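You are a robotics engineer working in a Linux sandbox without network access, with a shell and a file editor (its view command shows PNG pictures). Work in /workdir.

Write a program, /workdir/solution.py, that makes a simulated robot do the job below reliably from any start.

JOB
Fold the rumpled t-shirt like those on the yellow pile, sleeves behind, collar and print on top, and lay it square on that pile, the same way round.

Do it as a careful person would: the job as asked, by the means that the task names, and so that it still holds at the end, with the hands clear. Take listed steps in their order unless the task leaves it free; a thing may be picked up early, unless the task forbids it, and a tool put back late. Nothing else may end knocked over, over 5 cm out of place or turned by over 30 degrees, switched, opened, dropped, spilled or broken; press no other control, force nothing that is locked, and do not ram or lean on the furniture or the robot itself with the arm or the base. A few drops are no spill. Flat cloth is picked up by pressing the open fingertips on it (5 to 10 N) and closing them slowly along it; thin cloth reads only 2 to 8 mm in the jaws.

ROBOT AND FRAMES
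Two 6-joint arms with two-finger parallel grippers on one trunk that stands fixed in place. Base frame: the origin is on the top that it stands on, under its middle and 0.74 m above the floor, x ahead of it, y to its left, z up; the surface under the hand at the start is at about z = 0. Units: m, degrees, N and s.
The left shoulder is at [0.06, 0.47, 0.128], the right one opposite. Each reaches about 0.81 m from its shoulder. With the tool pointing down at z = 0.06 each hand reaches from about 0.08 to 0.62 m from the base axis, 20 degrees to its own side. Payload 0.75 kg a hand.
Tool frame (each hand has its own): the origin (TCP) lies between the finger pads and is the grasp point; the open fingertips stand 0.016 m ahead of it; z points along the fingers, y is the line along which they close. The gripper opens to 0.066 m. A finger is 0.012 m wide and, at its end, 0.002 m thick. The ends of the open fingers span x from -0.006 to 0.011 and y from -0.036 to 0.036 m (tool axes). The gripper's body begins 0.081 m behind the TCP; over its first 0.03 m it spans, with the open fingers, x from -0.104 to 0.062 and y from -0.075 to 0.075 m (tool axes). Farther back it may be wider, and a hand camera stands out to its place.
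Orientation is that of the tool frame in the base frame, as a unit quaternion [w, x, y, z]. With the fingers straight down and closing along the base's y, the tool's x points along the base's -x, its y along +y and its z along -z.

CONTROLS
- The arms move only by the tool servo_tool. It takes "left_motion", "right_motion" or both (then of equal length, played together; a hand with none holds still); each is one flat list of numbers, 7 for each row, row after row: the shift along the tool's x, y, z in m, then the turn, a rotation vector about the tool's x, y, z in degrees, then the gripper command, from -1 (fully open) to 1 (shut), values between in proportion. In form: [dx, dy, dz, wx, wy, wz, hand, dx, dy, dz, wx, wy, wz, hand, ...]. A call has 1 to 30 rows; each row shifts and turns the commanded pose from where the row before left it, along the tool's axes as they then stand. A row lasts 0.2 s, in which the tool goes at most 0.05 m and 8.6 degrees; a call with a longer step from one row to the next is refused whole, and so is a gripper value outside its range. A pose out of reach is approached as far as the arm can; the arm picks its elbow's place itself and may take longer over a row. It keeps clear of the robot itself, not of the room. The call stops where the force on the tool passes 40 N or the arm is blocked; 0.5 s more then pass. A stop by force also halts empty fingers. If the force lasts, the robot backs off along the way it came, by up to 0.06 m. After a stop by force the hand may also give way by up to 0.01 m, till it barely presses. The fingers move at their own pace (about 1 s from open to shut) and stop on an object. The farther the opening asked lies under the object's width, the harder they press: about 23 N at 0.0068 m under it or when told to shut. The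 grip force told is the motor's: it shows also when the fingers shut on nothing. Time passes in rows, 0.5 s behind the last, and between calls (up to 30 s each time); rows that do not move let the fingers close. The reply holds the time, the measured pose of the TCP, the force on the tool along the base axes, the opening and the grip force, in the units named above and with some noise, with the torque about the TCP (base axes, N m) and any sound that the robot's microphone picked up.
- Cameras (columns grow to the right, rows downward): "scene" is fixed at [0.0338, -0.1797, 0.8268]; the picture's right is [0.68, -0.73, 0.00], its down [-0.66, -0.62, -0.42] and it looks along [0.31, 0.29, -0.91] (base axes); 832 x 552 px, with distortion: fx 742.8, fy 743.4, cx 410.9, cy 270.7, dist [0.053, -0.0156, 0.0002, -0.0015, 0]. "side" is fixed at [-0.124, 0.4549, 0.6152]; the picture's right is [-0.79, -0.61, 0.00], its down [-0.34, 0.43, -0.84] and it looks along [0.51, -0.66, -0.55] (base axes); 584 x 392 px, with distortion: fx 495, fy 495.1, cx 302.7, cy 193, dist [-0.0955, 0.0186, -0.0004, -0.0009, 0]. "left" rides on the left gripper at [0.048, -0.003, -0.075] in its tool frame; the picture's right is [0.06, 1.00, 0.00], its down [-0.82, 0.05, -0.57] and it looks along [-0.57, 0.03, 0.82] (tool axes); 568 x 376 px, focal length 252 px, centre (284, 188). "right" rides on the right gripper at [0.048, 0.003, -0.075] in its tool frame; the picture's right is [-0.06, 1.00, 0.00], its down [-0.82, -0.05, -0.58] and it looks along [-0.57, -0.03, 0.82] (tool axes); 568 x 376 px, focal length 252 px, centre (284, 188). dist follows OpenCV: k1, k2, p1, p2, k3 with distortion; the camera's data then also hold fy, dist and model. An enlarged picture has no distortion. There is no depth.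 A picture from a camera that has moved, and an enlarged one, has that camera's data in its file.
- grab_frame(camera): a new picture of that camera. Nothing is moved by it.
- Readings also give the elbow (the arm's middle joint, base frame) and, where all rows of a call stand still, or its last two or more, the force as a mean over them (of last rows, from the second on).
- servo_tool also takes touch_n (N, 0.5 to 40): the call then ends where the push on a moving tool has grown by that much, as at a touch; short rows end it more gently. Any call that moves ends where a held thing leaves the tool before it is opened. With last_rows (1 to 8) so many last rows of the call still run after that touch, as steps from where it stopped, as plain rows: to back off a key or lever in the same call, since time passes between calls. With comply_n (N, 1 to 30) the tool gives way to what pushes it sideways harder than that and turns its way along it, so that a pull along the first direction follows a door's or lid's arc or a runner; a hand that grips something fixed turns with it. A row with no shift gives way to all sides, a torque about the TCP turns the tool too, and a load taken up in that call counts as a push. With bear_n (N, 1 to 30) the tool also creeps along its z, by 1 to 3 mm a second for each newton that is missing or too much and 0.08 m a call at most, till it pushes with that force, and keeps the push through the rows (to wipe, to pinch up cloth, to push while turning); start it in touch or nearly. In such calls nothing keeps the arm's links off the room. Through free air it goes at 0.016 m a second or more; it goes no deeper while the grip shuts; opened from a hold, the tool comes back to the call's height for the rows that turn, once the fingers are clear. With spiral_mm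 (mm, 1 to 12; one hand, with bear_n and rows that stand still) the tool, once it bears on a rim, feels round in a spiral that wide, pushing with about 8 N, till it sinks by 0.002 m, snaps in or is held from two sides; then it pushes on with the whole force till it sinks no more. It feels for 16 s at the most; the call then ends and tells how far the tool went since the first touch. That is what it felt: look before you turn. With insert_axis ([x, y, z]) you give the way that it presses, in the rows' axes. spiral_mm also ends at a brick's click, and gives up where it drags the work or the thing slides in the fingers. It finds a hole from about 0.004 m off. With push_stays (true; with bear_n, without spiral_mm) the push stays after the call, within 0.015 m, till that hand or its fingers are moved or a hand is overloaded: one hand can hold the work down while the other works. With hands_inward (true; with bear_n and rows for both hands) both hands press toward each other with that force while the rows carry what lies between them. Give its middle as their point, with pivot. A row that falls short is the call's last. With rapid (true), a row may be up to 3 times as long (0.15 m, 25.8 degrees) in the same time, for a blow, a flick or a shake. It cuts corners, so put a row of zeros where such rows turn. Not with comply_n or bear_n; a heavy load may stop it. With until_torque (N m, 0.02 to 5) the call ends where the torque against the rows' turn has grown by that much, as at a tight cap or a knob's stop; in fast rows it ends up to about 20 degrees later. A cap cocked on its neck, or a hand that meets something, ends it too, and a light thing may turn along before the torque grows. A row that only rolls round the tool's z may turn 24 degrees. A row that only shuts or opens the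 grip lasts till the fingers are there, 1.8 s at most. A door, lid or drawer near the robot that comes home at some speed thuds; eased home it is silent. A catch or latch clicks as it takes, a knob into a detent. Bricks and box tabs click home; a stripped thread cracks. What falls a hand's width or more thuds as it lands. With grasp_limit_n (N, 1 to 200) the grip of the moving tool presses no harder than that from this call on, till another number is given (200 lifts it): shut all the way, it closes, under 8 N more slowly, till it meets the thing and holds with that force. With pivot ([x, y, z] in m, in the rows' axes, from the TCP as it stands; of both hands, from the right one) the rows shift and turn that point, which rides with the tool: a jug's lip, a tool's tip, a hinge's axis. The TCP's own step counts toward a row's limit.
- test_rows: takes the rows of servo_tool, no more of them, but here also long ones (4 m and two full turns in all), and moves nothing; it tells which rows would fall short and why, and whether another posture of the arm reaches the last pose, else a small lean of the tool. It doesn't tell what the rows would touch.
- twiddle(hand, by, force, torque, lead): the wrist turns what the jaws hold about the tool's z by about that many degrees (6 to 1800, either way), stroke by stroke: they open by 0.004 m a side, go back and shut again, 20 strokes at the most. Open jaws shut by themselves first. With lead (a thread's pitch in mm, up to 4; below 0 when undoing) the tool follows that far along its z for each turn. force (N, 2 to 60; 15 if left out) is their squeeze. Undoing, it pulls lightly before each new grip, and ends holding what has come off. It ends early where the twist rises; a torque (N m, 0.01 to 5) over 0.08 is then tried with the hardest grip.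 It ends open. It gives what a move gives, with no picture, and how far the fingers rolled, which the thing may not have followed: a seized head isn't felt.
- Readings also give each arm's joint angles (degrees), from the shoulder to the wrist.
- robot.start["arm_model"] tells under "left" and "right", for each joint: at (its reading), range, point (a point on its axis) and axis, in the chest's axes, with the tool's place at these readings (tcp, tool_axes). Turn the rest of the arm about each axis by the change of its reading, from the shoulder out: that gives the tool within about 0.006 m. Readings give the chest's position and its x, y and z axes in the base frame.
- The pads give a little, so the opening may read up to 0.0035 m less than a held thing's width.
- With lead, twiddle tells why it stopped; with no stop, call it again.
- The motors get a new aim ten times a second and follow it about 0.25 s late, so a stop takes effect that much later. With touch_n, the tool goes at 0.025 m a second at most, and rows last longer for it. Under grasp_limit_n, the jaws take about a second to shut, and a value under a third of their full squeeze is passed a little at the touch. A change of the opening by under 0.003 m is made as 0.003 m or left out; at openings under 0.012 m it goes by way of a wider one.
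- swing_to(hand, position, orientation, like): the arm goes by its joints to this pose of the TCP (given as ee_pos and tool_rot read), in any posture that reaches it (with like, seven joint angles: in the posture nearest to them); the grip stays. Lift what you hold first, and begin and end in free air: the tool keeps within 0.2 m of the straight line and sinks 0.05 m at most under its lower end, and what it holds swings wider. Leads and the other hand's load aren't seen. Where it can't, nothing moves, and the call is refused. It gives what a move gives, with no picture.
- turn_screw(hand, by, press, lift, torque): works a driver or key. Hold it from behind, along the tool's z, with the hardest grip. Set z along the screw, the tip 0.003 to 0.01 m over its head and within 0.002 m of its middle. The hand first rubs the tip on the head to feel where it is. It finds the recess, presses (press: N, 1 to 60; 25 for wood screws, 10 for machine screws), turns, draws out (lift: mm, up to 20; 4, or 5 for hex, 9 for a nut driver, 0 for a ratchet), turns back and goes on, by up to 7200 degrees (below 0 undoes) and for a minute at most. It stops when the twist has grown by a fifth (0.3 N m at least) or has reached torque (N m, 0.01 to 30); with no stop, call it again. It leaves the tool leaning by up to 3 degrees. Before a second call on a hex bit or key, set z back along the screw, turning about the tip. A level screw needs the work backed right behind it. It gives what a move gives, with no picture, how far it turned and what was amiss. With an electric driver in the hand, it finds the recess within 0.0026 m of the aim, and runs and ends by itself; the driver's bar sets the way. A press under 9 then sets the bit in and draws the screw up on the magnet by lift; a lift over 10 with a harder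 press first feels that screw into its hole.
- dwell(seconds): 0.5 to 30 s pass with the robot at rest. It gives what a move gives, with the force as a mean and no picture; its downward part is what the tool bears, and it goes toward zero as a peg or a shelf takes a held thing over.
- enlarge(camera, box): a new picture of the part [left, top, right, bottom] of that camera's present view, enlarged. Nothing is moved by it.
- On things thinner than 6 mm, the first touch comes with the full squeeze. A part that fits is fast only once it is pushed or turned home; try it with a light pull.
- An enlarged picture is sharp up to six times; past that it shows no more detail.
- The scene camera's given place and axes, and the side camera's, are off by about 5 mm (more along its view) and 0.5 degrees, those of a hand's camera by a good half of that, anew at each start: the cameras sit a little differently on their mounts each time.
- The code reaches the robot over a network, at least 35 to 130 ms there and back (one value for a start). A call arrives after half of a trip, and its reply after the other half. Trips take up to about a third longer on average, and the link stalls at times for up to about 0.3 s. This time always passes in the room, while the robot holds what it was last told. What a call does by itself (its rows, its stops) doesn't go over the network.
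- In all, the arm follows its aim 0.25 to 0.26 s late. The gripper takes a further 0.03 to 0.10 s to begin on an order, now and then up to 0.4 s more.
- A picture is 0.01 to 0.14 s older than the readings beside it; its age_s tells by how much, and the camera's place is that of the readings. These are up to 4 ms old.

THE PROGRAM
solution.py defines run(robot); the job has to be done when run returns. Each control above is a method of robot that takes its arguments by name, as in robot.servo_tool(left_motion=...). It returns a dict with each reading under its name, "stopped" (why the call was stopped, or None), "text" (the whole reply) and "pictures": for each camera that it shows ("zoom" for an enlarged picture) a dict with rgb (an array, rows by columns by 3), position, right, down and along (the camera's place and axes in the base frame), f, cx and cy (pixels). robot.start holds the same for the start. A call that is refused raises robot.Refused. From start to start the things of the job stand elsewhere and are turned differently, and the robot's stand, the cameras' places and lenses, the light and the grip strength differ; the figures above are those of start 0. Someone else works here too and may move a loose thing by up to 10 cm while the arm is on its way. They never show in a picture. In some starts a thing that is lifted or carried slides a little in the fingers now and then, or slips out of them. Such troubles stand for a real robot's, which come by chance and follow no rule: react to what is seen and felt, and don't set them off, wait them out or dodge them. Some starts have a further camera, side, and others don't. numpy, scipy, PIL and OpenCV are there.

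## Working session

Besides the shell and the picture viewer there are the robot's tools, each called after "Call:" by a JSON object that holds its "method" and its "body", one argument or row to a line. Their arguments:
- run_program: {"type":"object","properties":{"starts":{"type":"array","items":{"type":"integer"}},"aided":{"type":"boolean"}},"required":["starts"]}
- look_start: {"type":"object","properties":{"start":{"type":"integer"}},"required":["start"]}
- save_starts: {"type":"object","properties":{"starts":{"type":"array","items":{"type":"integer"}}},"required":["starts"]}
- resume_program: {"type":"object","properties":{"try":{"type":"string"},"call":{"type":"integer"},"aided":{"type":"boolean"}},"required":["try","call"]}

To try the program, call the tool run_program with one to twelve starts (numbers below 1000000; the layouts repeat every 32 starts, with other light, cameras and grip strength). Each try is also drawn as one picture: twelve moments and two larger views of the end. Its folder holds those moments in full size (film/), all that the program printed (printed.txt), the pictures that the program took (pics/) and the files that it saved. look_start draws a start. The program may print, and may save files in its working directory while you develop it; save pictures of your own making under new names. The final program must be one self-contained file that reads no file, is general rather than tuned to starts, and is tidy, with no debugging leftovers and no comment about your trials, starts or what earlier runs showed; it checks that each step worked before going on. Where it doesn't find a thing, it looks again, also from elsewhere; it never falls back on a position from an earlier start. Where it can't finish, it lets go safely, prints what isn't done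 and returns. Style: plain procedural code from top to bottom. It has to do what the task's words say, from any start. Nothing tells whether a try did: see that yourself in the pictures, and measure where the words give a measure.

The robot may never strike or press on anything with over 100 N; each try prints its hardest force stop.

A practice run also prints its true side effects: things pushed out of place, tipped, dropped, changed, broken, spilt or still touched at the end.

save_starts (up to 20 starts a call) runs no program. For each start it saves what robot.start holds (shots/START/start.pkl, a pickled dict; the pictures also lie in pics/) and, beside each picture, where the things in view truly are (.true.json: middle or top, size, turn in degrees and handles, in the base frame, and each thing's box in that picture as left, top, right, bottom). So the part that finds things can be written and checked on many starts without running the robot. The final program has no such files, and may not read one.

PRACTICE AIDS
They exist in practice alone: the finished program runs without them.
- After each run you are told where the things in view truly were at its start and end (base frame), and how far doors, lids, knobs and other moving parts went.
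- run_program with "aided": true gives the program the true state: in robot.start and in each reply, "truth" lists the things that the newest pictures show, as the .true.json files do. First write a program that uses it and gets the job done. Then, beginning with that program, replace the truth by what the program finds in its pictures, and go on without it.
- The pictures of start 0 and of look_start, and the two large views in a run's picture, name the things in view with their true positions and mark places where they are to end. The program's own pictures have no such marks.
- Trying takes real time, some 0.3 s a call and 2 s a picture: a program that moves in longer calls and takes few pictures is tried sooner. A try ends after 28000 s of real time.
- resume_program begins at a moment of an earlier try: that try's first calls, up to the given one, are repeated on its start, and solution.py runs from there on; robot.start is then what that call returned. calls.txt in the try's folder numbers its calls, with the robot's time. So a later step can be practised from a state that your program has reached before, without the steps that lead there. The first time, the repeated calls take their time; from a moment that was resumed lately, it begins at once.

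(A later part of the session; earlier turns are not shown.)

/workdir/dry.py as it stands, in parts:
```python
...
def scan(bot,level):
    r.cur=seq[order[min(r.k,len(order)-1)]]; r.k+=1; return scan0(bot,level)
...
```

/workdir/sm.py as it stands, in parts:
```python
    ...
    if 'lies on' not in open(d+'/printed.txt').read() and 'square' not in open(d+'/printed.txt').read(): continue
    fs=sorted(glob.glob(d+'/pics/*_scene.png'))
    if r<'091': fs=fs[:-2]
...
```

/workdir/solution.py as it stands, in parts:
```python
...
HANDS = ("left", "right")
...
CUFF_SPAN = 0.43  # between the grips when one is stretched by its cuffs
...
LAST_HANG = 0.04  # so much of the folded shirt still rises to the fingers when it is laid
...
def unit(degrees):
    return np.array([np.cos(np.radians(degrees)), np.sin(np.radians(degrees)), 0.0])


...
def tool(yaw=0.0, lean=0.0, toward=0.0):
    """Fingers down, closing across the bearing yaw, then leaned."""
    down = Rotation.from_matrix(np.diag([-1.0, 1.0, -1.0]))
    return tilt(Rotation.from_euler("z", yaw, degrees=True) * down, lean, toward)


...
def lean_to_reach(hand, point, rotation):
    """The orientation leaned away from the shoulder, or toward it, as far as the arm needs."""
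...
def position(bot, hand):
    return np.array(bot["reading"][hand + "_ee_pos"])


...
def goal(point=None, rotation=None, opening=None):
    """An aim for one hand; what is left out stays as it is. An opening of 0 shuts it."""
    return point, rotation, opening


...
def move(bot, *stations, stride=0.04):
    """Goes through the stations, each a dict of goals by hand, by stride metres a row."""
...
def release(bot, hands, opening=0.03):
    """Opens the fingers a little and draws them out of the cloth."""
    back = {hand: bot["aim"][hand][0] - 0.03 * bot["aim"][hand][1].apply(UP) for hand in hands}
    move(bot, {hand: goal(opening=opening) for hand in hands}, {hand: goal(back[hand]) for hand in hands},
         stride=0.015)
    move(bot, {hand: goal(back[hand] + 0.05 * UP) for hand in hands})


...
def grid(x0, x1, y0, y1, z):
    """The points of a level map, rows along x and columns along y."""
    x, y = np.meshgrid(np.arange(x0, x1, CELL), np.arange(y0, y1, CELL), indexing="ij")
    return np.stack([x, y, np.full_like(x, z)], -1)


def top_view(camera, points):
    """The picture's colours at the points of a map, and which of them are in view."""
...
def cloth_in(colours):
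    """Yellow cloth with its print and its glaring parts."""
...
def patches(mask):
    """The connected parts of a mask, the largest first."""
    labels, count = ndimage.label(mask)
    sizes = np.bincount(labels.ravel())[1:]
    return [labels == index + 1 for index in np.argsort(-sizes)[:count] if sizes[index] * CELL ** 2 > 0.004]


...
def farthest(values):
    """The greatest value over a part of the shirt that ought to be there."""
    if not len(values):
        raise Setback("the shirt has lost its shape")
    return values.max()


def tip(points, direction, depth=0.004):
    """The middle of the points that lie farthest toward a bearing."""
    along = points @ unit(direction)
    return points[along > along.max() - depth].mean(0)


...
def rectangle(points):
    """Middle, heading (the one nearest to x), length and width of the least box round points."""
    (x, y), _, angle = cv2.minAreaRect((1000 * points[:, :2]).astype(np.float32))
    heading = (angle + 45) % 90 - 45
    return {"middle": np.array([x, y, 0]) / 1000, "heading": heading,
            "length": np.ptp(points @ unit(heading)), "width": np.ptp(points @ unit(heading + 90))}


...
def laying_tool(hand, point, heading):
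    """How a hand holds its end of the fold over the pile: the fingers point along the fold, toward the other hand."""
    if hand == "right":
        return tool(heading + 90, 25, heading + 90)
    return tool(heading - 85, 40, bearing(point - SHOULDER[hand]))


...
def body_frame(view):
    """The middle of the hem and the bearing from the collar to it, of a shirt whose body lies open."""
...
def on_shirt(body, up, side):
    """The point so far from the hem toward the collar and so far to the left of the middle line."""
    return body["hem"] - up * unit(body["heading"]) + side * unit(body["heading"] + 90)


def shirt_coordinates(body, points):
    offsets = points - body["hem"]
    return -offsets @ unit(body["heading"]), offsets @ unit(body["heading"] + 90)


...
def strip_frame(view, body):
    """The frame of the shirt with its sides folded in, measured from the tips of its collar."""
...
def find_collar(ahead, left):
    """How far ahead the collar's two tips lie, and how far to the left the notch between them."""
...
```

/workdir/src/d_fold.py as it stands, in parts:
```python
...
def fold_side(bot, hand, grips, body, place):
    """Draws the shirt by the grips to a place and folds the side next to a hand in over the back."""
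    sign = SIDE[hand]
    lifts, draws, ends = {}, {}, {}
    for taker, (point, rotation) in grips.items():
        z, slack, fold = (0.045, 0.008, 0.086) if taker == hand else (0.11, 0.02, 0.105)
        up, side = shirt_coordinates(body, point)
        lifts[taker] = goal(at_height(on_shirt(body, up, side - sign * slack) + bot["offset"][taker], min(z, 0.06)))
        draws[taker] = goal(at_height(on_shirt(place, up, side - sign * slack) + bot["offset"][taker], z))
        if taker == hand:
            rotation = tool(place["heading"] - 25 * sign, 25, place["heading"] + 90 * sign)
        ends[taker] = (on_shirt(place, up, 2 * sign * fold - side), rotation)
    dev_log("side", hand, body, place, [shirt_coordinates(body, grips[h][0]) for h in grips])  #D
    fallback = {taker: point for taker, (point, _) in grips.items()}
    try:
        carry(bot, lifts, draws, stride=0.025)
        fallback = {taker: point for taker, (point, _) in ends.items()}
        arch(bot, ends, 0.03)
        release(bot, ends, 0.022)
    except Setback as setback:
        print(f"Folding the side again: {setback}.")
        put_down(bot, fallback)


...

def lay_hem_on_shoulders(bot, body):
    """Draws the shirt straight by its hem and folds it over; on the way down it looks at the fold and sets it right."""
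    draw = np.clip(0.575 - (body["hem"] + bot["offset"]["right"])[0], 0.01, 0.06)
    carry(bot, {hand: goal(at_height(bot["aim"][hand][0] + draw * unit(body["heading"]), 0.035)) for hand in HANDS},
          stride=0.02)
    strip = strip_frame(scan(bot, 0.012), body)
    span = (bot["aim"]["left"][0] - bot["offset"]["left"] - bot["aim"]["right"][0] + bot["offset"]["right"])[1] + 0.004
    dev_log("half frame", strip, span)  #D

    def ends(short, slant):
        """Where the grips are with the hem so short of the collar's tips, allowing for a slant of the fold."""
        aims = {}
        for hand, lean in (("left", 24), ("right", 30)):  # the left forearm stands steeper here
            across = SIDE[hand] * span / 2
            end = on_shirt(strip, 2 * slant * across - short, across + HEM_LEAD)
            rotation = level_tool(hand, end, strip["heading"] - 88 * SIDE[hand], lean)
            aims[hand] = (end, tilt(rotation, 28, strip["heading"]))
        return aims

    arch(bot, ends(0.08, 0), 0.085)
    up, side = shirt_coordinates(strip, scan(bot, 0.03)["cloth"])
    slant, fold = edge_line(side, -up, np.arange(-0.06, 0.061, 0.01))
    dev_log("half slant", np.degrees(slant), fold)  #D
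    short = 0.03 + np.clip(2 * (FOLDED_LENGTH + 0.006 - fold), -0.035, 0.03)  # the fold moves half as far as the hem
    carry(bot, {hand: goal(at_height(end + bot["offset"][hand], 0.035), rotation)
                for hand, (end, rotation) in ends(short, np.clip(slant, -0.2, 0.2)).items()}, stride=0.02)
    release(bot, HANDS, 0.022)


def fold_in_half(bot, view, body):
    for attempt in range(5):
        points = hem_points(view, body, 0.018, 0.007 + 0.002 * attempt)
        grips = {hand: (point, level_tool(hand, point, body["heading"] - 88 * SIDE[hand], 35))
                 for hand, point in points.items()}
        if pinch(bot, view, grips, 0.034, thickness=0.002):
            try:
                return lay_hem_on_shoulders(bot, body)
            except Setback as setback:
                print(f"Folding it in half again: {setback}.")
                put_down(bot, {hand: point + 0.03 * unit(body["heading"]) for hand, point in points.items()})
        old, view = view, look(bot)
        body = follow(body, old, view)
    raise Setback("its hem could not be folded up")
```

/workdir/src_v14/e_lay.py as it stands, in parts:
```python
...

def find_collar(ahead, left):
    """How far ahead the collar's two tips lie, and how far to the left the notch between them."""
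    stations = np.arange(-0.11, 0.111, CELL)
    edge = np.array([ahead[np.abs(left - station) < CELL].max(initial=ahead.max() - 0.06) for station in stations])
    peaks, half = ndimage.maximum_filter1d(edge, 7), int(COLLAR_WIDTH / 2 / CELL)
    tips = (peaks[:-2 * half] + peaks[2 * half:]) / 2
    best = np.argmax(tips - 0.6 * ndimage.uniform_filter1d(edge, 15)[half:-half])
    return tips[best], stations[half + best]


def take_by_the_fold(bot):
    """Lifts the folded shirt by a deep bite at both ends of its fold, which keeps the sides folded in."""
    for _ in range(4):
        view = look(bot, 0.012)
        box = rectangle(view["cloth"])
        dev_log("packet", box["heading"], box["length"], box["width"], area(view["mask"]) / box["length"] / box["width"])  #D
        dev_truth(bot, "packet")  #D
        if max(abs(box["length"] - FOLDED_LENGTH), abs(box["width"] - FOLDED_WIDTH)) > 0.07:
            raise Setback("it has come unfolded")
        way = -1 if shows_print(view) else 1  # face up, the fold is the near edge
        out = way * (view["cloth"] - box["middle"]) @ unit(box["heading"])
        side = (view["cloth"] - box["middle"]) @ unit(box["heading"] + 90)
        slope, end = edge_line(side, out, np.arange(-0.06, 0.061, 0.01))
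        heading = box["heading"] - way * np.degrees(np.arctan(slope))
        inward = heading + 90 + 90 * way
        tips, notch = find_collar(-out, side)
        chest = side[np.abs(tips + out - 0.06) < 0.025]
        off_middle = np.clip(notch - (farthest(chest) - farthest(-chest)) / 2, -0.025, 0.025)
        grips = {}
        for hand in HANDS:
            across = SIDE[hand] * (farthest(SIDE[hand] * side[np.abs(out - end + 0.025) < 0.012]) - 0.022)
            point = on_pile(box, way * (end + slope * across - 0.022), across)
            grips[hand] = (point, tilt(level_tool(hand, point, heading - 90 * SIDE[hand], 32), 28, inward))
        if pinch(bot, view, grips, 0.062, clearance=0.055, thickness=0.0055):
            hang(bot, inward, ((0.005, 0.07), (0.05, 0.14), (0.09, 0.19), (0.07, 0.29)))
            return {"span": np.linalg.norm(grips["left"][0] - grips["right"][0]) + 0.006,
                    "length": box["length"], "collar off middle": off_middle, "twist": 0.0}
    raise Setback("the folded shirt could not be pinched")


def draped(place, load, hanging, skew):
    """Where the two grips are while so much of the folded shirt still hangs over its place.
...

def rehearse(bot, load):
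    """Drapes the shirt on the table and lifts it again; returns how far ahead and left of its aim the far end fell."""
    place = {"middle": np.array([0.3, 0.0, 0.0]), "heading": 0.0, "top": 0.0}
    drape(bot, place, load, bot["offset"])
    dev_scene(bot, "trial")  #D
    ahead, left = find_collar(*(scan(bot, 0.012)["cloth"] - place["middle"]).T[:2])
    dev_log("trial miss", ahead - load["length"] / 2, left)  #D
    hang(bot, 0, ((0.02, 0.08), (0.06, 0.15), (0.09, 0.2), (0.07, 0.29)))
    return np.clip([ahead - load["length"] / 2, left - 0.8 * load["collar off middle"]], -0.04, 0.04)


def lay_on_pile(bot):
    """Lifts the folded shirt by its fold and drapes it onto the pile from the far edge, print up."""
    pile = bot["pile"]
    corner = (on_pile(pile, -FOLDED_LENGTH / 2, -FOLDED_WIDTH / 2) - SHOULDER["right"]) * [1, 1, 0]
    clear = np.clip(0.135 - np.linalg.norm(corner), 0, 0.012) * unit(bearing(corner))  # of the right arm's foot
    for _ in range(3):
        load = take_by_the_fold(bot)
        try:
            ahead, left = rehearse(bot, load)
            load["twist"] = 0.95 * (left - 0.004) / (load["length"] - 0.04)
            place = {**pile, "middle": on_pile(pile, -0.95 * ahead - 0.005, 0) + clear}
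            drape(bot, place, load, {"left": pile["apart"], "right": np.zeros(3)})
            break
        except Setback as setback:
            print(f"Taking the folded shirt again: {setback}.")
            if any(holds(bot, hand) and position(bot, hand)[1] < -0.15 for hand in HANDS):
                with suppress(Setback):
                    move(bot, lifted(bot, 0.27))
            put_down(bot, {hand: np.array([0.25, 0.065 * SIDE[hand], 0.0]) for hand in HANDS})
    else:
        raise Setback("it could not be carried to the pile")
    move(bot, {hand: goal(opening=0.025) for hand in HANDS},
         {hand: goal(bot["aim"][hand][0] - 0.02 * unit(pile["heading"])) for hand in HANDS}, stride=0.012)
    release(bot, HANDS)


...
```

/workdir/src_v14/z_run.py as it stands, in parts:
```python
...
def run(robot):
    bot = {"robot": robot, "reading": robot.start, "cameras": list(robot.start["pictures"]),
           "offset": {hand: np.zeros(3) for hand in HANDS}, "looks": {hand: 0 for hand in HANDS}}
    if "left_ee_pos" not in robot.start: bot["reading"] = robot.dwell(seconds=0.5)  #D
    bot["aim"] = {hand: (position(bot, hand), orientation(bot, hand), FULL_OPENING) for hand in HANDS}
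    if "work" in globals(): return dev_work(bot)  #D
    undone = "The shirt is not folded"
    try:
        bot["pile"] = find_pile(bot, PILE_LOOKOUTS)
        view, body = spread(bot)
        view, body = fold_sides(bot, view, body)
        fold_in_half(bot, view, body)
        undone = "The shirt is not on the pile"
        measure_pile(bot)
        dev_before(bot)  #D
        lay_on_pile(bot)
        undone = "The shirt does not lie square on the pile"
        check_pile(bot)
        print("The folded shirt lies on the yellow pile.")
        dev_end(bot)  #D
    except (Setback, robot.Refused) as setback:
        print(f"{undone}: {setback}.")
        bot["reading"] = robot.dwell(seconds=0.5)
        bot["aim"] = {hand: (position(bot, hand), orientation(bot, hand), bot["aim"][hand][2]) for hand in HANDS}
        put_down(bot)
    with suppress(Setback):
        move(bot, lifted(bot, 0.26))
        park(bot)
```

View /workdir/v/a.png

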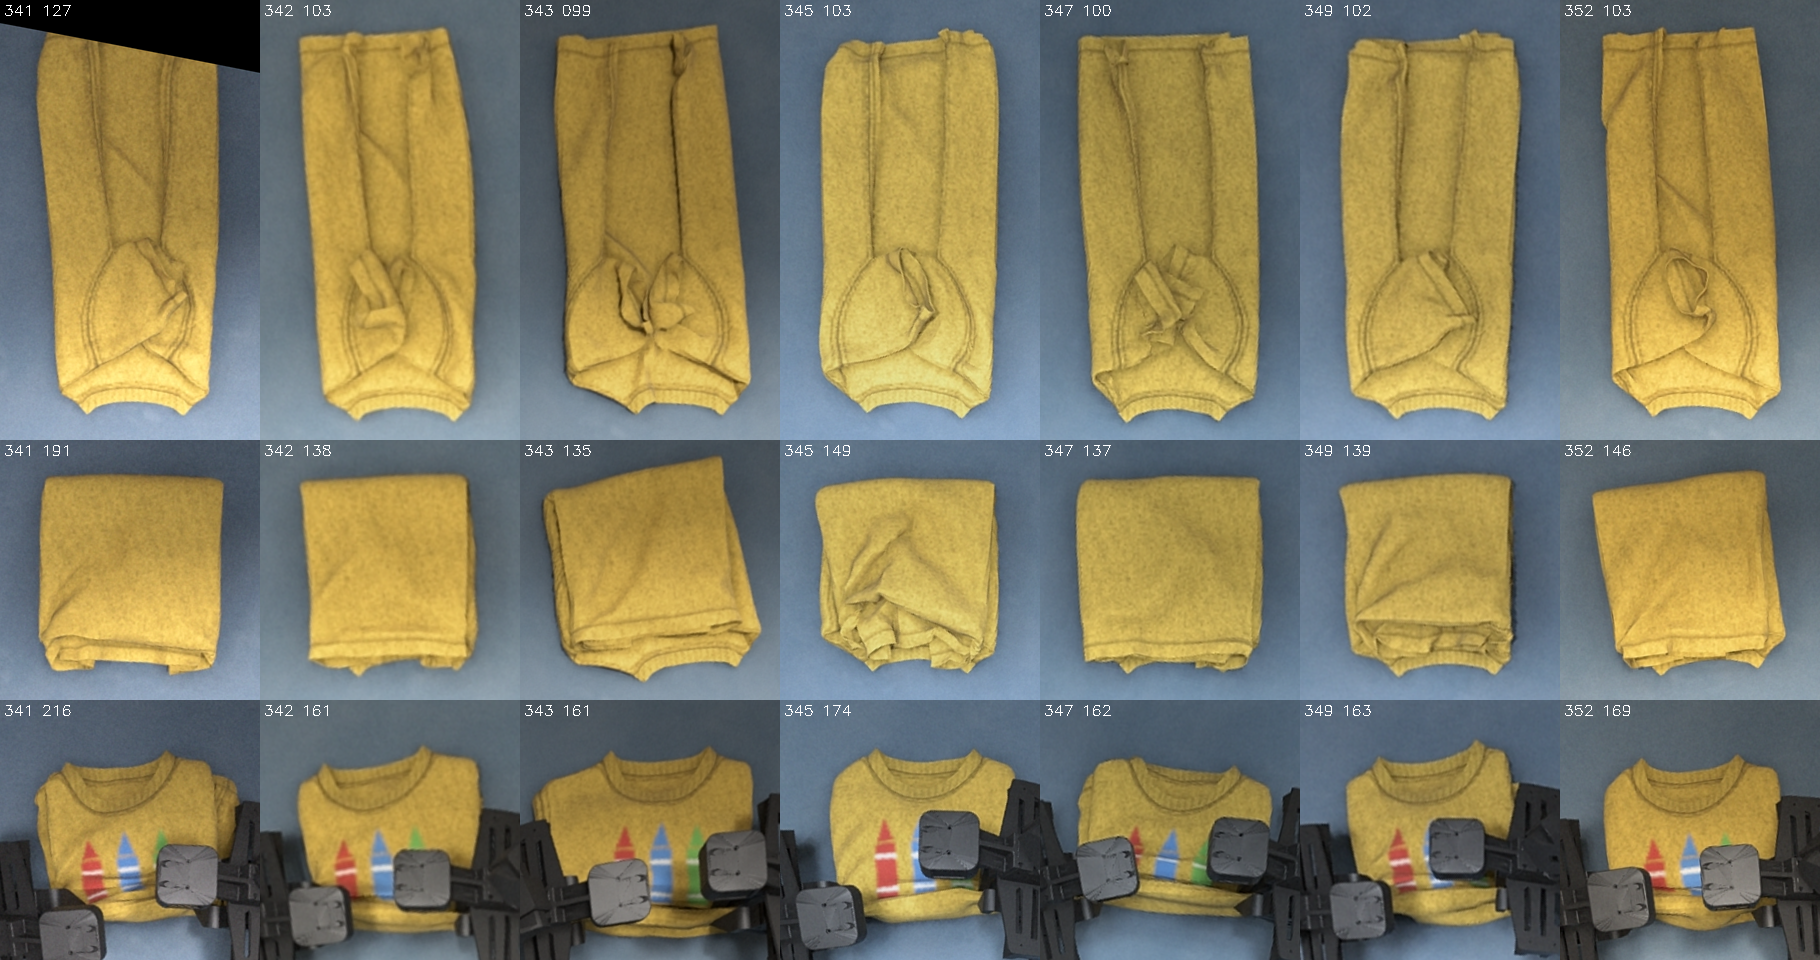

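```bash
cd /workdir && for d in runs/08[6-9]_start* runs/090_start*; do if grep -q "END" $d/log.txt 2>/dev/null; then python3 - $d <<'E'
import sys,re,numpy as np
t=open(sys.argv[1]+'/log.txt').read()
f=re.findall(r'pile fine \[(.*?)\] (\S+) \[(.*?)\]',t); l=re.findall(r'laid .*?l: p=\[(.*?)\] e=\[(.*?)\].*?r: p=\[(.*?)\] e=\[(.*?)\]',t); e=re.findall(r'END.*corners (.*)',t)
if f and l and e:
    A=lambda s:np.array([float(x) for x in s.split(',')])
    m,ap=A(f[-1][0]),A(f[-1][2]); pl,el,pr,er=map(A,l[-1])
    c=np.array([int(x) for x in re.findall(r'-?\d+',e[-1])]).reshape(-1,2); near=c[np.argsort(c[:,0])[:2]]
    if m[1]<-0.34 or '089' in sys.argv[1] or '090' in sys.argv[1]: print(sys.argv[1][5:],'pile y %.3f'%m[1],'apart',(1000*ap[:2]).round(),'L %.0f R %.0f mid %.0f'%(1000*(pl-ap-m)[1],1000*(pr-m)[1],500*(pl-ap+pr-2*m)[1]),'eL',(1000*el).round(),'near true',sorted(near[:,1].tolist()),'mid %.0f'%near[:,1].mean())
E
fi; done; cat > /tmp/sl.py <<'E'
import sys,glob,json,cv2,numpy as np
sys.path.insert(0,'/workdir')
from solution import *
def load(f):
    c=json.load(open(f[:-4]+'.json')); c['rgb']=cv2.imread(f)[...,::-1].copy(); return c
def cloth(f,z,y0=-0.21):
    pts=grid(0.1,0.65,y0,0.36,z); cc,ins=top_view(load(f),pts); return pts[patches(cloth_in(cc)&ins)[0]]*[1,1,0]
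for d in sorted(glob.glob('/workdir/runs/09[12]_start*')):
    fs=sorted(glob.glob(d+'/pics/*_scene.png'))
    try:
        F=cloth(fs[-7],0.005,-0.24); b=body_frame({'cloth':F}); up,side=shirt_coordinates(b,F); a,l=find_collar(up,side)
        k=up>0.19; R=tip(np.stack([up,side,0*up],-1)[k],-90,0.012); L=tip(np.stack([up,side,0*up],-1)[k],90,0.012)
        P=cloth(fs[-5],0.008,-0.19); s=strip_frame({'cloth':P},{'hem':P.mean(0)+[0.19,0,0],'heading':0.0}); u,sd=shirt_coordinates(s,P); a2,l2=find_collar(u,sd); band=sd[abs(a2-u-0.07)<0.02]
        Q=cloth(fs[-2],0.012,-0.19); box=rectangle(Q); out=(Q-box['middle'])@unit(box['heading']); sq=(Q-box['middle'])@unit(box['heading']+90); t,n=find_collar(-out,sq); ch=sq[np.abs(t+out-0.06)<0.025]
        print(d[-3:],'collar %.0f'%(1000*l),'cuffR',(1000*R[:2]).round(),'cuffL',(1000*L[:2]).round(),'strip R %.0f L %.0f'%(1000*(band.min()-l2),1000*(band.max()-l2)),'off strip %.0f'%(1000*l2),'band %.0f'%(1000*(l2-(band.max()+band.min())/2)),'off packet %.0f'%(1000*(n-(ch.max()+ch.min())/2)))
    except Exception as e: print(d[-3:],e)
E
python3 /tmp/sl.py
```

```text
086_start10 pile y -0.357 apart [ -2. -16.] L 78 R -70 mid 4 eL [13.  0.  3.] near true [-71, 88] mid 8
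086_start21 pile y -0.370 apart [18. 14.] L 76 R -78 mid -1 eL [ 3. -0.  3.] near true [-76, 102] mid 13
087_start10 pile y -0.357 apart [ -2. -16.] L 82 R -57 mid 13 eL [14.  1. -2.] near true [-49, 111] mid 31
087_start21 pile y -0.370 apart [18. 14.] L 64 R -59 mid 3 eL [ 4.  1. -2.] near true [-81, 80] mid -0
089_start112 pile y -0.321 apart [6. 8.] L 69 R -70 mid -1 eL [  3.  -0. -25.] near true [-80, 84] mid 2
089_start123 pile y -0.267 apart [  2. -10.] L 69 R -68 mid 0 eL [ 5. -2.  4.] near true [-78, 85] mid 4
089_start128 pile y -0.361 apart [ 0. -2.] L 77 R -65 mid 6 eL [-2. -1. -3.] near true [-62, 96] mid 17
089_start13 pile y -0.328 apart [ 4. -4.] L 67 R -70 mid -1 eL [ 12.   0. -17.] near true [-89, 71] mid -9
089_start130 pile y -0.260 apart [  4. -10.] L 64 R -60 mid 2 eL [ 4.  3. -3.] near true [-66, 85] mid 10
089_start131 pile y -0.313 apart [ 26. -16.] L 76 R -75 mid 1 eL [  9.  -0. -22.] near true [-80, 94] mid 7
089_start22 pile y -0.270 apart [-6.  0.] L 70 R -71 mid -1 eL [ 3. -1.  6.] near true [-84, 82] mid -1
089_start30 pile y -0.312 apart [ 8. -8.] L 64 R -64 mid -0 eL [  8.   2. -22.] near true [-81, 75] mid -3
089_start7 pile y -0.301 apart [  0. -26.] L 85 R -62 mid 12 eL [  8.  -1. -23.] near true [-73, 103] mid 15
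089_start8 pile y -0.301 apart [  4. -10.] L 73 R -67 mid 3 eL [  6.   1. -25.] near true [-76, 86] mid 5
090_start130 pile y -0.260 apart [  4. -10.] L 71 R -68 mid 2 eL [ 5. -0.  0.] near true [-82, 84] mid 1
090_start216 pile y -0.308 apart [ 16. -14.] L 76 R -55 mid 10 eL [  8.  -1. -20.] near true [-60, 92] mid 16
090_start7 pile y -0.301 apart [  0. -26.] L 87 R -64 mid 11 eL [  6.   1. -16.] near true [-74, 100] mid 13
329 collar -6 cuffR [ 288. -225.] cuffL [287. 214.] strip R -80 L 88 off strip -4 band -4 off packet 2
330 collar -22 cuffR [ 277. -226.] cuffL [292. 212.] strip R -102 L 82 off strip 12 band 10 off packet -4
331 collar -10 cuffR [ 277. -216.] cuffL [284. 210.] strip R -108 L 68 off strip 22 band 20 off packet 22
332 collar -8 cuffR [ 271. -210.] cuffL [292. 216.] strip R -66 L 92 off strip -12 band -13 off packet -15
333 collar -14 cuffR [ 269. -221.] cuffL [293. 208.] strip R -88 L 75 off strip 8 band 6 off packet 8
334 collar -10 cuffR [ 278. -223.] cuffL [281. 209.] strip R -66 L 95 off strip -14 band -14 off packet -23
335 collar -10 cuffR [ 277. -230.] cuffL [290. 210.] strip R -88 L 80 off strip 4 band 4 off packet 3
336 collar -18 cuffR [ 267. -214.] cuffL [289. 209.] strip R -106 L 86 off strip 12 band 10 off packet 6
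337 collar -8 cuffR [ 303. -174.] cuffL [289. 212.] strip R -123 L 73 off strip 26 band 25 off packet 24
338 collar -16 cuffR [ 271. -104.] cuffL [281. 192.] strip R -92 L 74 off strip 8 band 9 off packet 7
339 collar -14 cuffR [ 283. -223.] cuffL [298. 211.] strip R -84 L 88 off strip -2 band -2 off packet 2
340 collar 0 cuffR [ 280. -210.] cuffL [272. 213.] strip R -70 L 94 off strip -12 band -12 off packet -5
341 collar -32 cuffR [ 254. -231.] cuffL [285. 201.] strip R -80 L 76 off strip 2 band 2 off packet 5
342 collar -8 cuffR [ 287. -227.] cuffL [289. 213.] strip R -73 L 83 off strip -4 band -5 off packet -10
343 collar -12 cuffR [ 282. -221.] cuffL [282. 215.] strip R -81 L 103 off strip -10 band -11 off packet -22
344 collar -10 cuffR [ 274. -214.] cuffL [277. 212.] strip R -89 L 78 off strip 6 band 5 off packet -7
345 collar 2 cuffR [ 279. -218.] cuffL [276. 216.] strip R -77 L 95 off strip -8 band -9 off packet -6
346 collar 6 cuffR [ 290. -200.] cuffL [283. 207.] strip R -105 L 79 off strip 14 band 13 off packet 6
347 collar 2 cuffR [ 269. -208.] cuffL [277. 210.] strip R -92 L 76 off strip 8 band 8 off packet 2
348 collar -10 cuffR [ 264. -219.] cuffL [275. 217.] strip R -79 L 92 off strip -6 band -6 off packet -14
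349 collar -22 cuffR [ 263. -234.] cuffL [281. 207.] strip R -65 L 97 off strip -16 band -16 off packet -12
350 collar -8 cuffR [ 290. -221.] cuffL [285. 212.] strip R -89 L 76 off strip 6 band 6 off packet 9
351 collar 10 cuffR [ 289. -213.] cuffL [283. 207.] strip R -94 L 61 off strip 16 band 17 off packet 4
352 collar -10 cuffR [ 278. -226.] cuffL [285. 216.] strip R -79 L 88 off strip -4 band -4 off packet -4
```

```bash
cd /workdir && python3 - <<'E'
def sub(f,a,b):
    s=open(f).read(); assert s.count(a)==1,(f,a,s.count(a)); open(f,'w').write(s.replace(a,b))
d,e,z='src/d_fold.py','src/e_lay.py','src/z_run.py'
s=open(e).read(); i=s.index('def find_collar'); j=s.index('def take_by_the_fold'); blk=s[i:j]; open(e,'w').write(s[:i]+s[j:])
sub(d,'def lay_hem_on_shoulders(bot, body):\n    """Draws the shirt straight by its hem and folds it over; on the way down it looks at the fold and sets it right."""\n',
 blk+'''def lay_hem_on_shoulders(bot, body):
    """Draws the shirt straight by its hem and folds it over; on the way down it looks at the fold and sets it right.

    Returns how far left of the middle the collar lies, which the hem then hides.
    """
''')
sub(d,'''    strip = strip_frame(scan(bot, 0.012), body)
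''','''    view = scan(bot, 0.012)
    strip = strip_frame(view, body)
    collar_left = np.clip(find_collar(*shirt_coordinates(strip, view["cloth"]))[1], -0.025, 0.025)
''')
sub(d,'''.items()}, stride=0.02)
    release(bot, HANDS, 0.022)
''','''.items()}, stride=0.02)
    release(bot, HANDS, 0.022)
    return collar_left
''')
sub(d,'''def fold_in_half(bot, view, body):
''','''def fold_in_half(bot, view, body):
    """Folds the hem up to the shoulders; returns how far left of the middle the collar lies."""
''')
sub(d,'''            rotation = tool(place["heading"] - 25 * sign, 25, place["heading"] + 90 * sign)
''','''            rotation = tool(place["heading"] - 25 * sign, 25, place["heading"] + 90 * sign)
        else:  # however the sleeve lay, it comes to its full length when it is lifted
            side += sign * np.clip(CUFF_SPAN / 2 - 0.01 - sign * side, -0.015, 0.04)
''')
sub(e,'''        tips, notch = find_collar(-out, side)
        chest = side[np.abs(tips + out - 0.06) < 0.025]
        off_middle = np.clip(notch - (farthest(chest) - farthest(-chest)) / 2, -0.025, 0.025)
''','')
sub(e,'"collar off middle": off_middle, ','')
sub(e,'left - 0.8 * load["collar off middle"]]','left - 0.8 * collar_left]')
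sub(e,'def rehearse(bot, load):','def rehearse(bot, load, collar_left):')
sub(e,'rehearse(bot, load)\n','rehearse(bot, load, collar_left)\n')
sub(e,'def lay_on_pile(bot):','''def let_go(bot, hands, heading):
    """Opens the fingers and slides them off the fold."""
    move(bot, {hand: goal(opening=0.025) for hand in hands},
         {hand: goal(bot["aim"][hand][0] - 0.02 * unit(heading)) for hand in hands}, stride=0.012)
    release(bot, hands)


def leave_on_pile(bot, place):
    """Lets go of the fold; where the left arm fell short, the right hand first draws it the rest of the way."""
    left = unit(place["heading"] + 90)
    astray = ((position(bot, "left") - place["apart"] + position(bot, "right")) / 2 - place["middle"]) @ left
    if astray < 0.004:
        let_go(bot, HANDS, place["heading"])
        return
    pull = np.clip(1.3 * astray - (position(bot, "right") - bot["aim"]["right"][0]) @ left, 0, 0.022)
    let_go(bot, ["left"], place["heading"])
    with suppress(Setback):
        move(bot, {"right": goal(bot["aim"]["right"][0] - pull * left)}, stride=0.008)
    let_go(bot, ["right"], place["heading"])


def lay_on_pile(bot, collar_left):''')
sub(e,'''    move(bot, {hand: goal(opening=0.025) for hand in HANDS},
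         {hand: goal(bot["aim"][hand][0] - 0.02 * unit(pile["heading"])) for hand in HANDS}, stride=0.012)
    release(bot, HANDS)
''','''    leave_on_pile(bot, place)
''')
sub(z,'        fold_in_half(bot, view, body)','        collar_left = fold_in_half(bot, view, body)')
sub(z,'lay_on_pile(bot)','lay_on_pile(bot, collar_left)')
E
./mk.sh && timeout 300 python3 dry.py 086_start22 "[1,2,3,4,5,6,7,8,9,9]" "(0.253,-0.265)" | tail -5;  timeout 300 python3 dry.py 086_start22 "[1,2,3,4,5,6,7,8,9,9]" "(0.303,-0.38)" | tail -5; ./mk.sh final; awk 'length>120' solution.py; diff sol_v14.py solution.py | grep -c .; cat > /tmp/t.py <<'E'
import sys,glob,json,cv2,numpy as np
sys.path.insert(0,'/workdir')
import solution as S
from solution import *
def load(f):
    c=json.load(open(f[:-4]+'.json')); c['rgb']=cv2.imread(f)[...,::-1].copy(); return c
def cloth(f,z):
    pts=grid(0.1,0.65,-0.17,0.36,z); cc,ins=top_view(load(f),pts); return pts[patches(cloth_in(cc)&ins)[0]]*[1,1,0]
res=[]
for d in sorted(glob.glob('/workdir/runs/09[12]_start*')):
    fs=sorted(glob.glob(d+'/pics/*_scene.png')); o=[]
    P=cloth(fs[-5],0.012); s=strip_frame({'cloth':P},{'hem':P.mean(0)+[0.19,0,0],'heading':0.0}); b={'hem':on_shirt(s,-0.38,0),'heading':s['heading']}
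    for k in (-5,-4):
        P=cloth(fs[k],0.012); s=strip_frame({'cloth':P},b); o.append(round(1000*find_collar(*shirt_coordinates(s,P))[1]))
    res.append((d[-3:],*o))
print(res)
# the release, with a mock robot
for astray in (0.0,0.015):
  for px,py in ((0.303,-0.365),(0.253,-0.315)):
    place={'middle':np.array([px,py,0]),'heading':0.0,'apart':np.zeros(3),'top':0.06}
    g=draped(place,{'length':0.196,'span':0.135,'twist':0},LAST_HANG,0)
    bot={'aim':{h:(g[h]+[-0.01,astray,0],lean_to_reach(h,g[h]+[0,astray,0],laying_tool(h,g[h],0)),0) for h in HANDS}}
    class R:
        def servo_tool(self,**k):
            print('  ',{h:len(v)//7 for h,v in k.items()},{h:bot['aim'][h][0].round(3).tolist() for h in HANDS}); return rd()
    def rd(): return {'stopped':None,'text':'',**{h+'_ee_pos':bot['aim'][h][0] for h in HANDS}}
    bot['robot']=R(); bot['reading']=rd(); print(astray,px,py); leave_on_pile(bot,place)
E
python3 /tmp/t.py
```

```text
The folded shirt lies on the yellow pile.
206.5 10
The folded shirt lies on the yellow pile.
214.5 10
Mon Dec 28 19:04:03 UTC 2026
101
[('329', -2, -4), ('330', 10, 4), ('331', 24, 24), ('332', -20, -12), ('333', 10, 14), ('334', -14, -20), ('335', 4, 4), ('336', 8, 10), ('337', 24, 22), ('338', 10, 6), ('339', 0, 0), ('340', -14, -12), ('341', 4, 4), ('342', -4, -8), ('343', -6, -16), ('344', 8, 0), ('345', -6, -6), ('346', 12, 14), ('347', 10, 8), ('348', -6, -12), ('349', -12, -16), ('350', 4, 2), ('351', 16, 16), ('352', -2, -6)]
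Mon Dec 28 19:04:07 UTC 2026Traceback (most recent call last):
  File "/tmp/t.py", line 22, in <module>
    bot={'aim':{h:(g[h]+[-0.01,astray,0],lean_to_reach(h,g[h]+[0,astray,0],laying_tool(h,g[h],0)),0) for h in HANDS}}
                                         ~~~~~~~~~~~~~^^^^^^^^^^^^^^^^^^^^^^^^^^^^^^^^^^^^^^^^^^^
  File "/workdir/solution.py", line 128, in lean_to_reach
    raise Setback(f"a place is out of the {hand} hand's reach")
solution.Setback: a place is out of the left hand's reach
```

```bash
cd /workdir && sed -i 's/^for astray in (0.0,0.015):/for astray in (0.012,0.02):/; s/^for d in sorted(glob.glob(.*/for d in []:/' /tmp/t.py && python3 /tmp/t.py; python3 - <<'E'
import ast,re,builtins
s=open('/workdir/solution.py').read(); t=ast.parse(s)
names=[n.name for n in t.body if isinstance(n,(ast.FunctionDef,ast.ClassDef))]+[x.id for n in t.body if isinstance(n,ast.Assign) for x in ast.walk(n.targets[0]) if isinstance(x,ast.Name)]
print([n for n in names if len(re.findall(r'\b'+n+r'\b',s))<2])
defined=set(names)|set(dir(builtins))|{'re','suppress','cv2','np','ndimage','stats','Rotation'}
for f in [n for n in t.body if isinstance(n,ast.FunctionDef)]:
    loc={a.arg for x in ast.walk(f) if isinstance(x,ast.arguments) for a in x.args+x.kwonlyargs+[y for y in (x.vararg,x.kwarg) if y]}|{x.id for x in ast.walk(f) if isinstance(x,ast.Name) and isinstance(x.ctx,ast.Store)}|{x.name for x in ast.walk(f) if isinstance(x,(ast.FunctionDef,ast.ExceptHandler))}
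    used={x.id for x in ast.walk(f) if isinstance(x,ast.Name) and isinstance(x.ctx,ast.Load)}
    if used-loc-defined: print(f.name,'undefined',used-loc-defined)
    un=loc-used-{f.name,'_',None}
    if un: print(f.name,'unused',un)
E
sed -n '/^def fold_side(/,/^def fold_sides/p' solution.py; cp -r src src_v15; cp solution.py sol_v15.py
```

```text
[]
0.012 0.303 -0.365
   {'left_motion': 3} {'left': [0.223, -0.286, 0.098], 'right': [0.243, -0.42, 0.098]}
   {'left_motion': 3} {'left': [0.216, -0.259, 0.11], 'right': [0.243, -0.42, 0.098]}
   {'left_motion': 2} {'left': [0.216, -0.259, 0.16], 'right': [0.243, -0.42, 0.098]}
   {'right_motion': 2} {'left': [0.216, -0.259, 0.16], 'right': [0.243, -0.436, 0.098]}
   {'right_motion': 3} {'left': [0.216, -0.259, 0.16], 'right': [0.223, -0.436, 0.098]}
   {'right_motion': 3} {'left': [0.216, -0.259, 0.16], 'right': [0.223, -0.449, 0.125]}
   {'right_motion': 2} {'left': [0.216, -0.259, 0.16], 'right': [0.223, -0.449, 0.175]}
0.012 0.253 -0.315
   {'left_motion': 3} {'left': [0.173, -0.236, 0.098], 'right': [0.193, -0.37, 0.098]}
   {'left_motion': 3} {'left': [0.169, -0.213, 0.117], 'right': [0.193, -0.37, 0.098]}
   {'left_motion': 2} {'left': [0.169, -0.213, 0.167], 'right': [0.193, -0.37, 0.098]}
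   {'right_motion': 2} {'left': [0.169, -0.213, 0.167], 'right': [0.193, -0.386, 0.098]}
   {'right_motion': 3} {'left': [0.169, -0.213, 0.167], 'right': [0.173, -0.386, 0.098]}
   {'right_motion': 3} {'left': [0.169, -0.213, 0.167], 'right': [0.181, -0.393, 0.126]}
   {'right_motion': 2} {'left': [0.169, -0.213, 0.167], 'right': [0.181, -0.393, 0.176]}
0.02 0.303 -0.365
   {'left_motion': 3} {'left': [0.223, -0.277, 0.098], 'right': [0.243, -0.412, 0.098]}
   {'left_motion': 3} {'left': [0.217, -0.252, 0.112], 'right': [0.243, -0.412, 0.098]}
   {'left_motion': 2} {'left': [0.217, -0.252, 0.162], 'right': [0.243, -0.412, 0.098]}
   {'right_motion': 3} {'left': [0.217, -0.252, 0.162], 'right': [0.243, -0.434, 0.098]}
   {'right_motion': 3} {'left': [0.217, -0.252, 0.162], 'right': [0.223, -0.434, 0.098]}
   {'right_motion': 3} {'left': [0.217, -0.252, 0.162], 'right': [0.223, -0.447, 0.125]}
   {'right_motion': 2} {'left': [0.217, -0.252, 0.162], 'right': [0.223, -0.447, 0.175]}
0.02 0.253 -0.315
   {'left_motion': 3} {'left': [0.173, -0.228, 0.098], 'right': [0.193, -0.362, 0.098]}
   {'left_motion': 3} {'left': [0.169, -0.206, 0.118], 'right': [0.193, -0.362, 0.098]}
   {'left_motion': 2} {'left': [0.169, -0.206, 0.168], 'right': [0.193, -0.362, 0.098]}
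   {'right_motion': 3} {'left': [0.169, -0.206, 0.168], 'right': [0.193, -0.384, 0.098]}
   {'right_motion': 3} {'left': [0.169, -0.206, 0.168], 'right': [0.173, -0.384, 0.098]}
   {'right_motion': 3} {'left': [0.169, -0.206, 0.168], 'right': [0.181, -0.391, 0.126]}
   {'right_motion': 2} {'left': [0.169, -0.206, 0.168], 'right': [0.181, -0.391, 0.176]}
[]
def fold_side(bot, hand, grips, body, place):
    """Draws the shirt by the grips to a place and folds the side next to a hand in over the back."""
    sign = SIDE[hand]
    lifts, draws, ends = {}, {}, {}
    for taker, (point, rotation) in grips.items():
        z, slack, fold = (0.045, 0.008, 0.086) if taker == hand else (0.11, 0.02, 0.105)
        up, side = shirt_coordinates(body, point)
        lifts[taker] = goal(at_height(on_shirt(body, up, side - sign * slack) + bot["offset"][taker], min(z, 0.06)))
        draws[taker] = goal(at_height(on_shirt(place, up, side - sign * slack) + bot["offset"][taker], z))
        if taker == hand:
            rotation = tool(place["heading"] - 25 * sign, 25, place["heading"] + 90 * sign)
        else:  # however the sleeve lay, it comes to its full length when it is lifted
            side += sign * np.clip(CUFF_SPAN / 2 - 0.01 - sign * side, -0.015, 0.04)
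        ends[taker] = (on_shirt(place, up, 2 * sign * fold - side), rotation)
    fallback = {taker: point for taker, (point, _) in grips.items()}
    try:
        carry(bot, lifts, draws, stride=0.025)
        fallback = {taker: point for taker, (point, _) in ends.items()}
        arch(bot, ends, 0.03)
        release(bot, ends, 0.022)
    except Setback as setback:
        print(f"Folding the side again: {setback}.")
        put_down(bot, fallback)


def fold_sides(bot, view, body):
```

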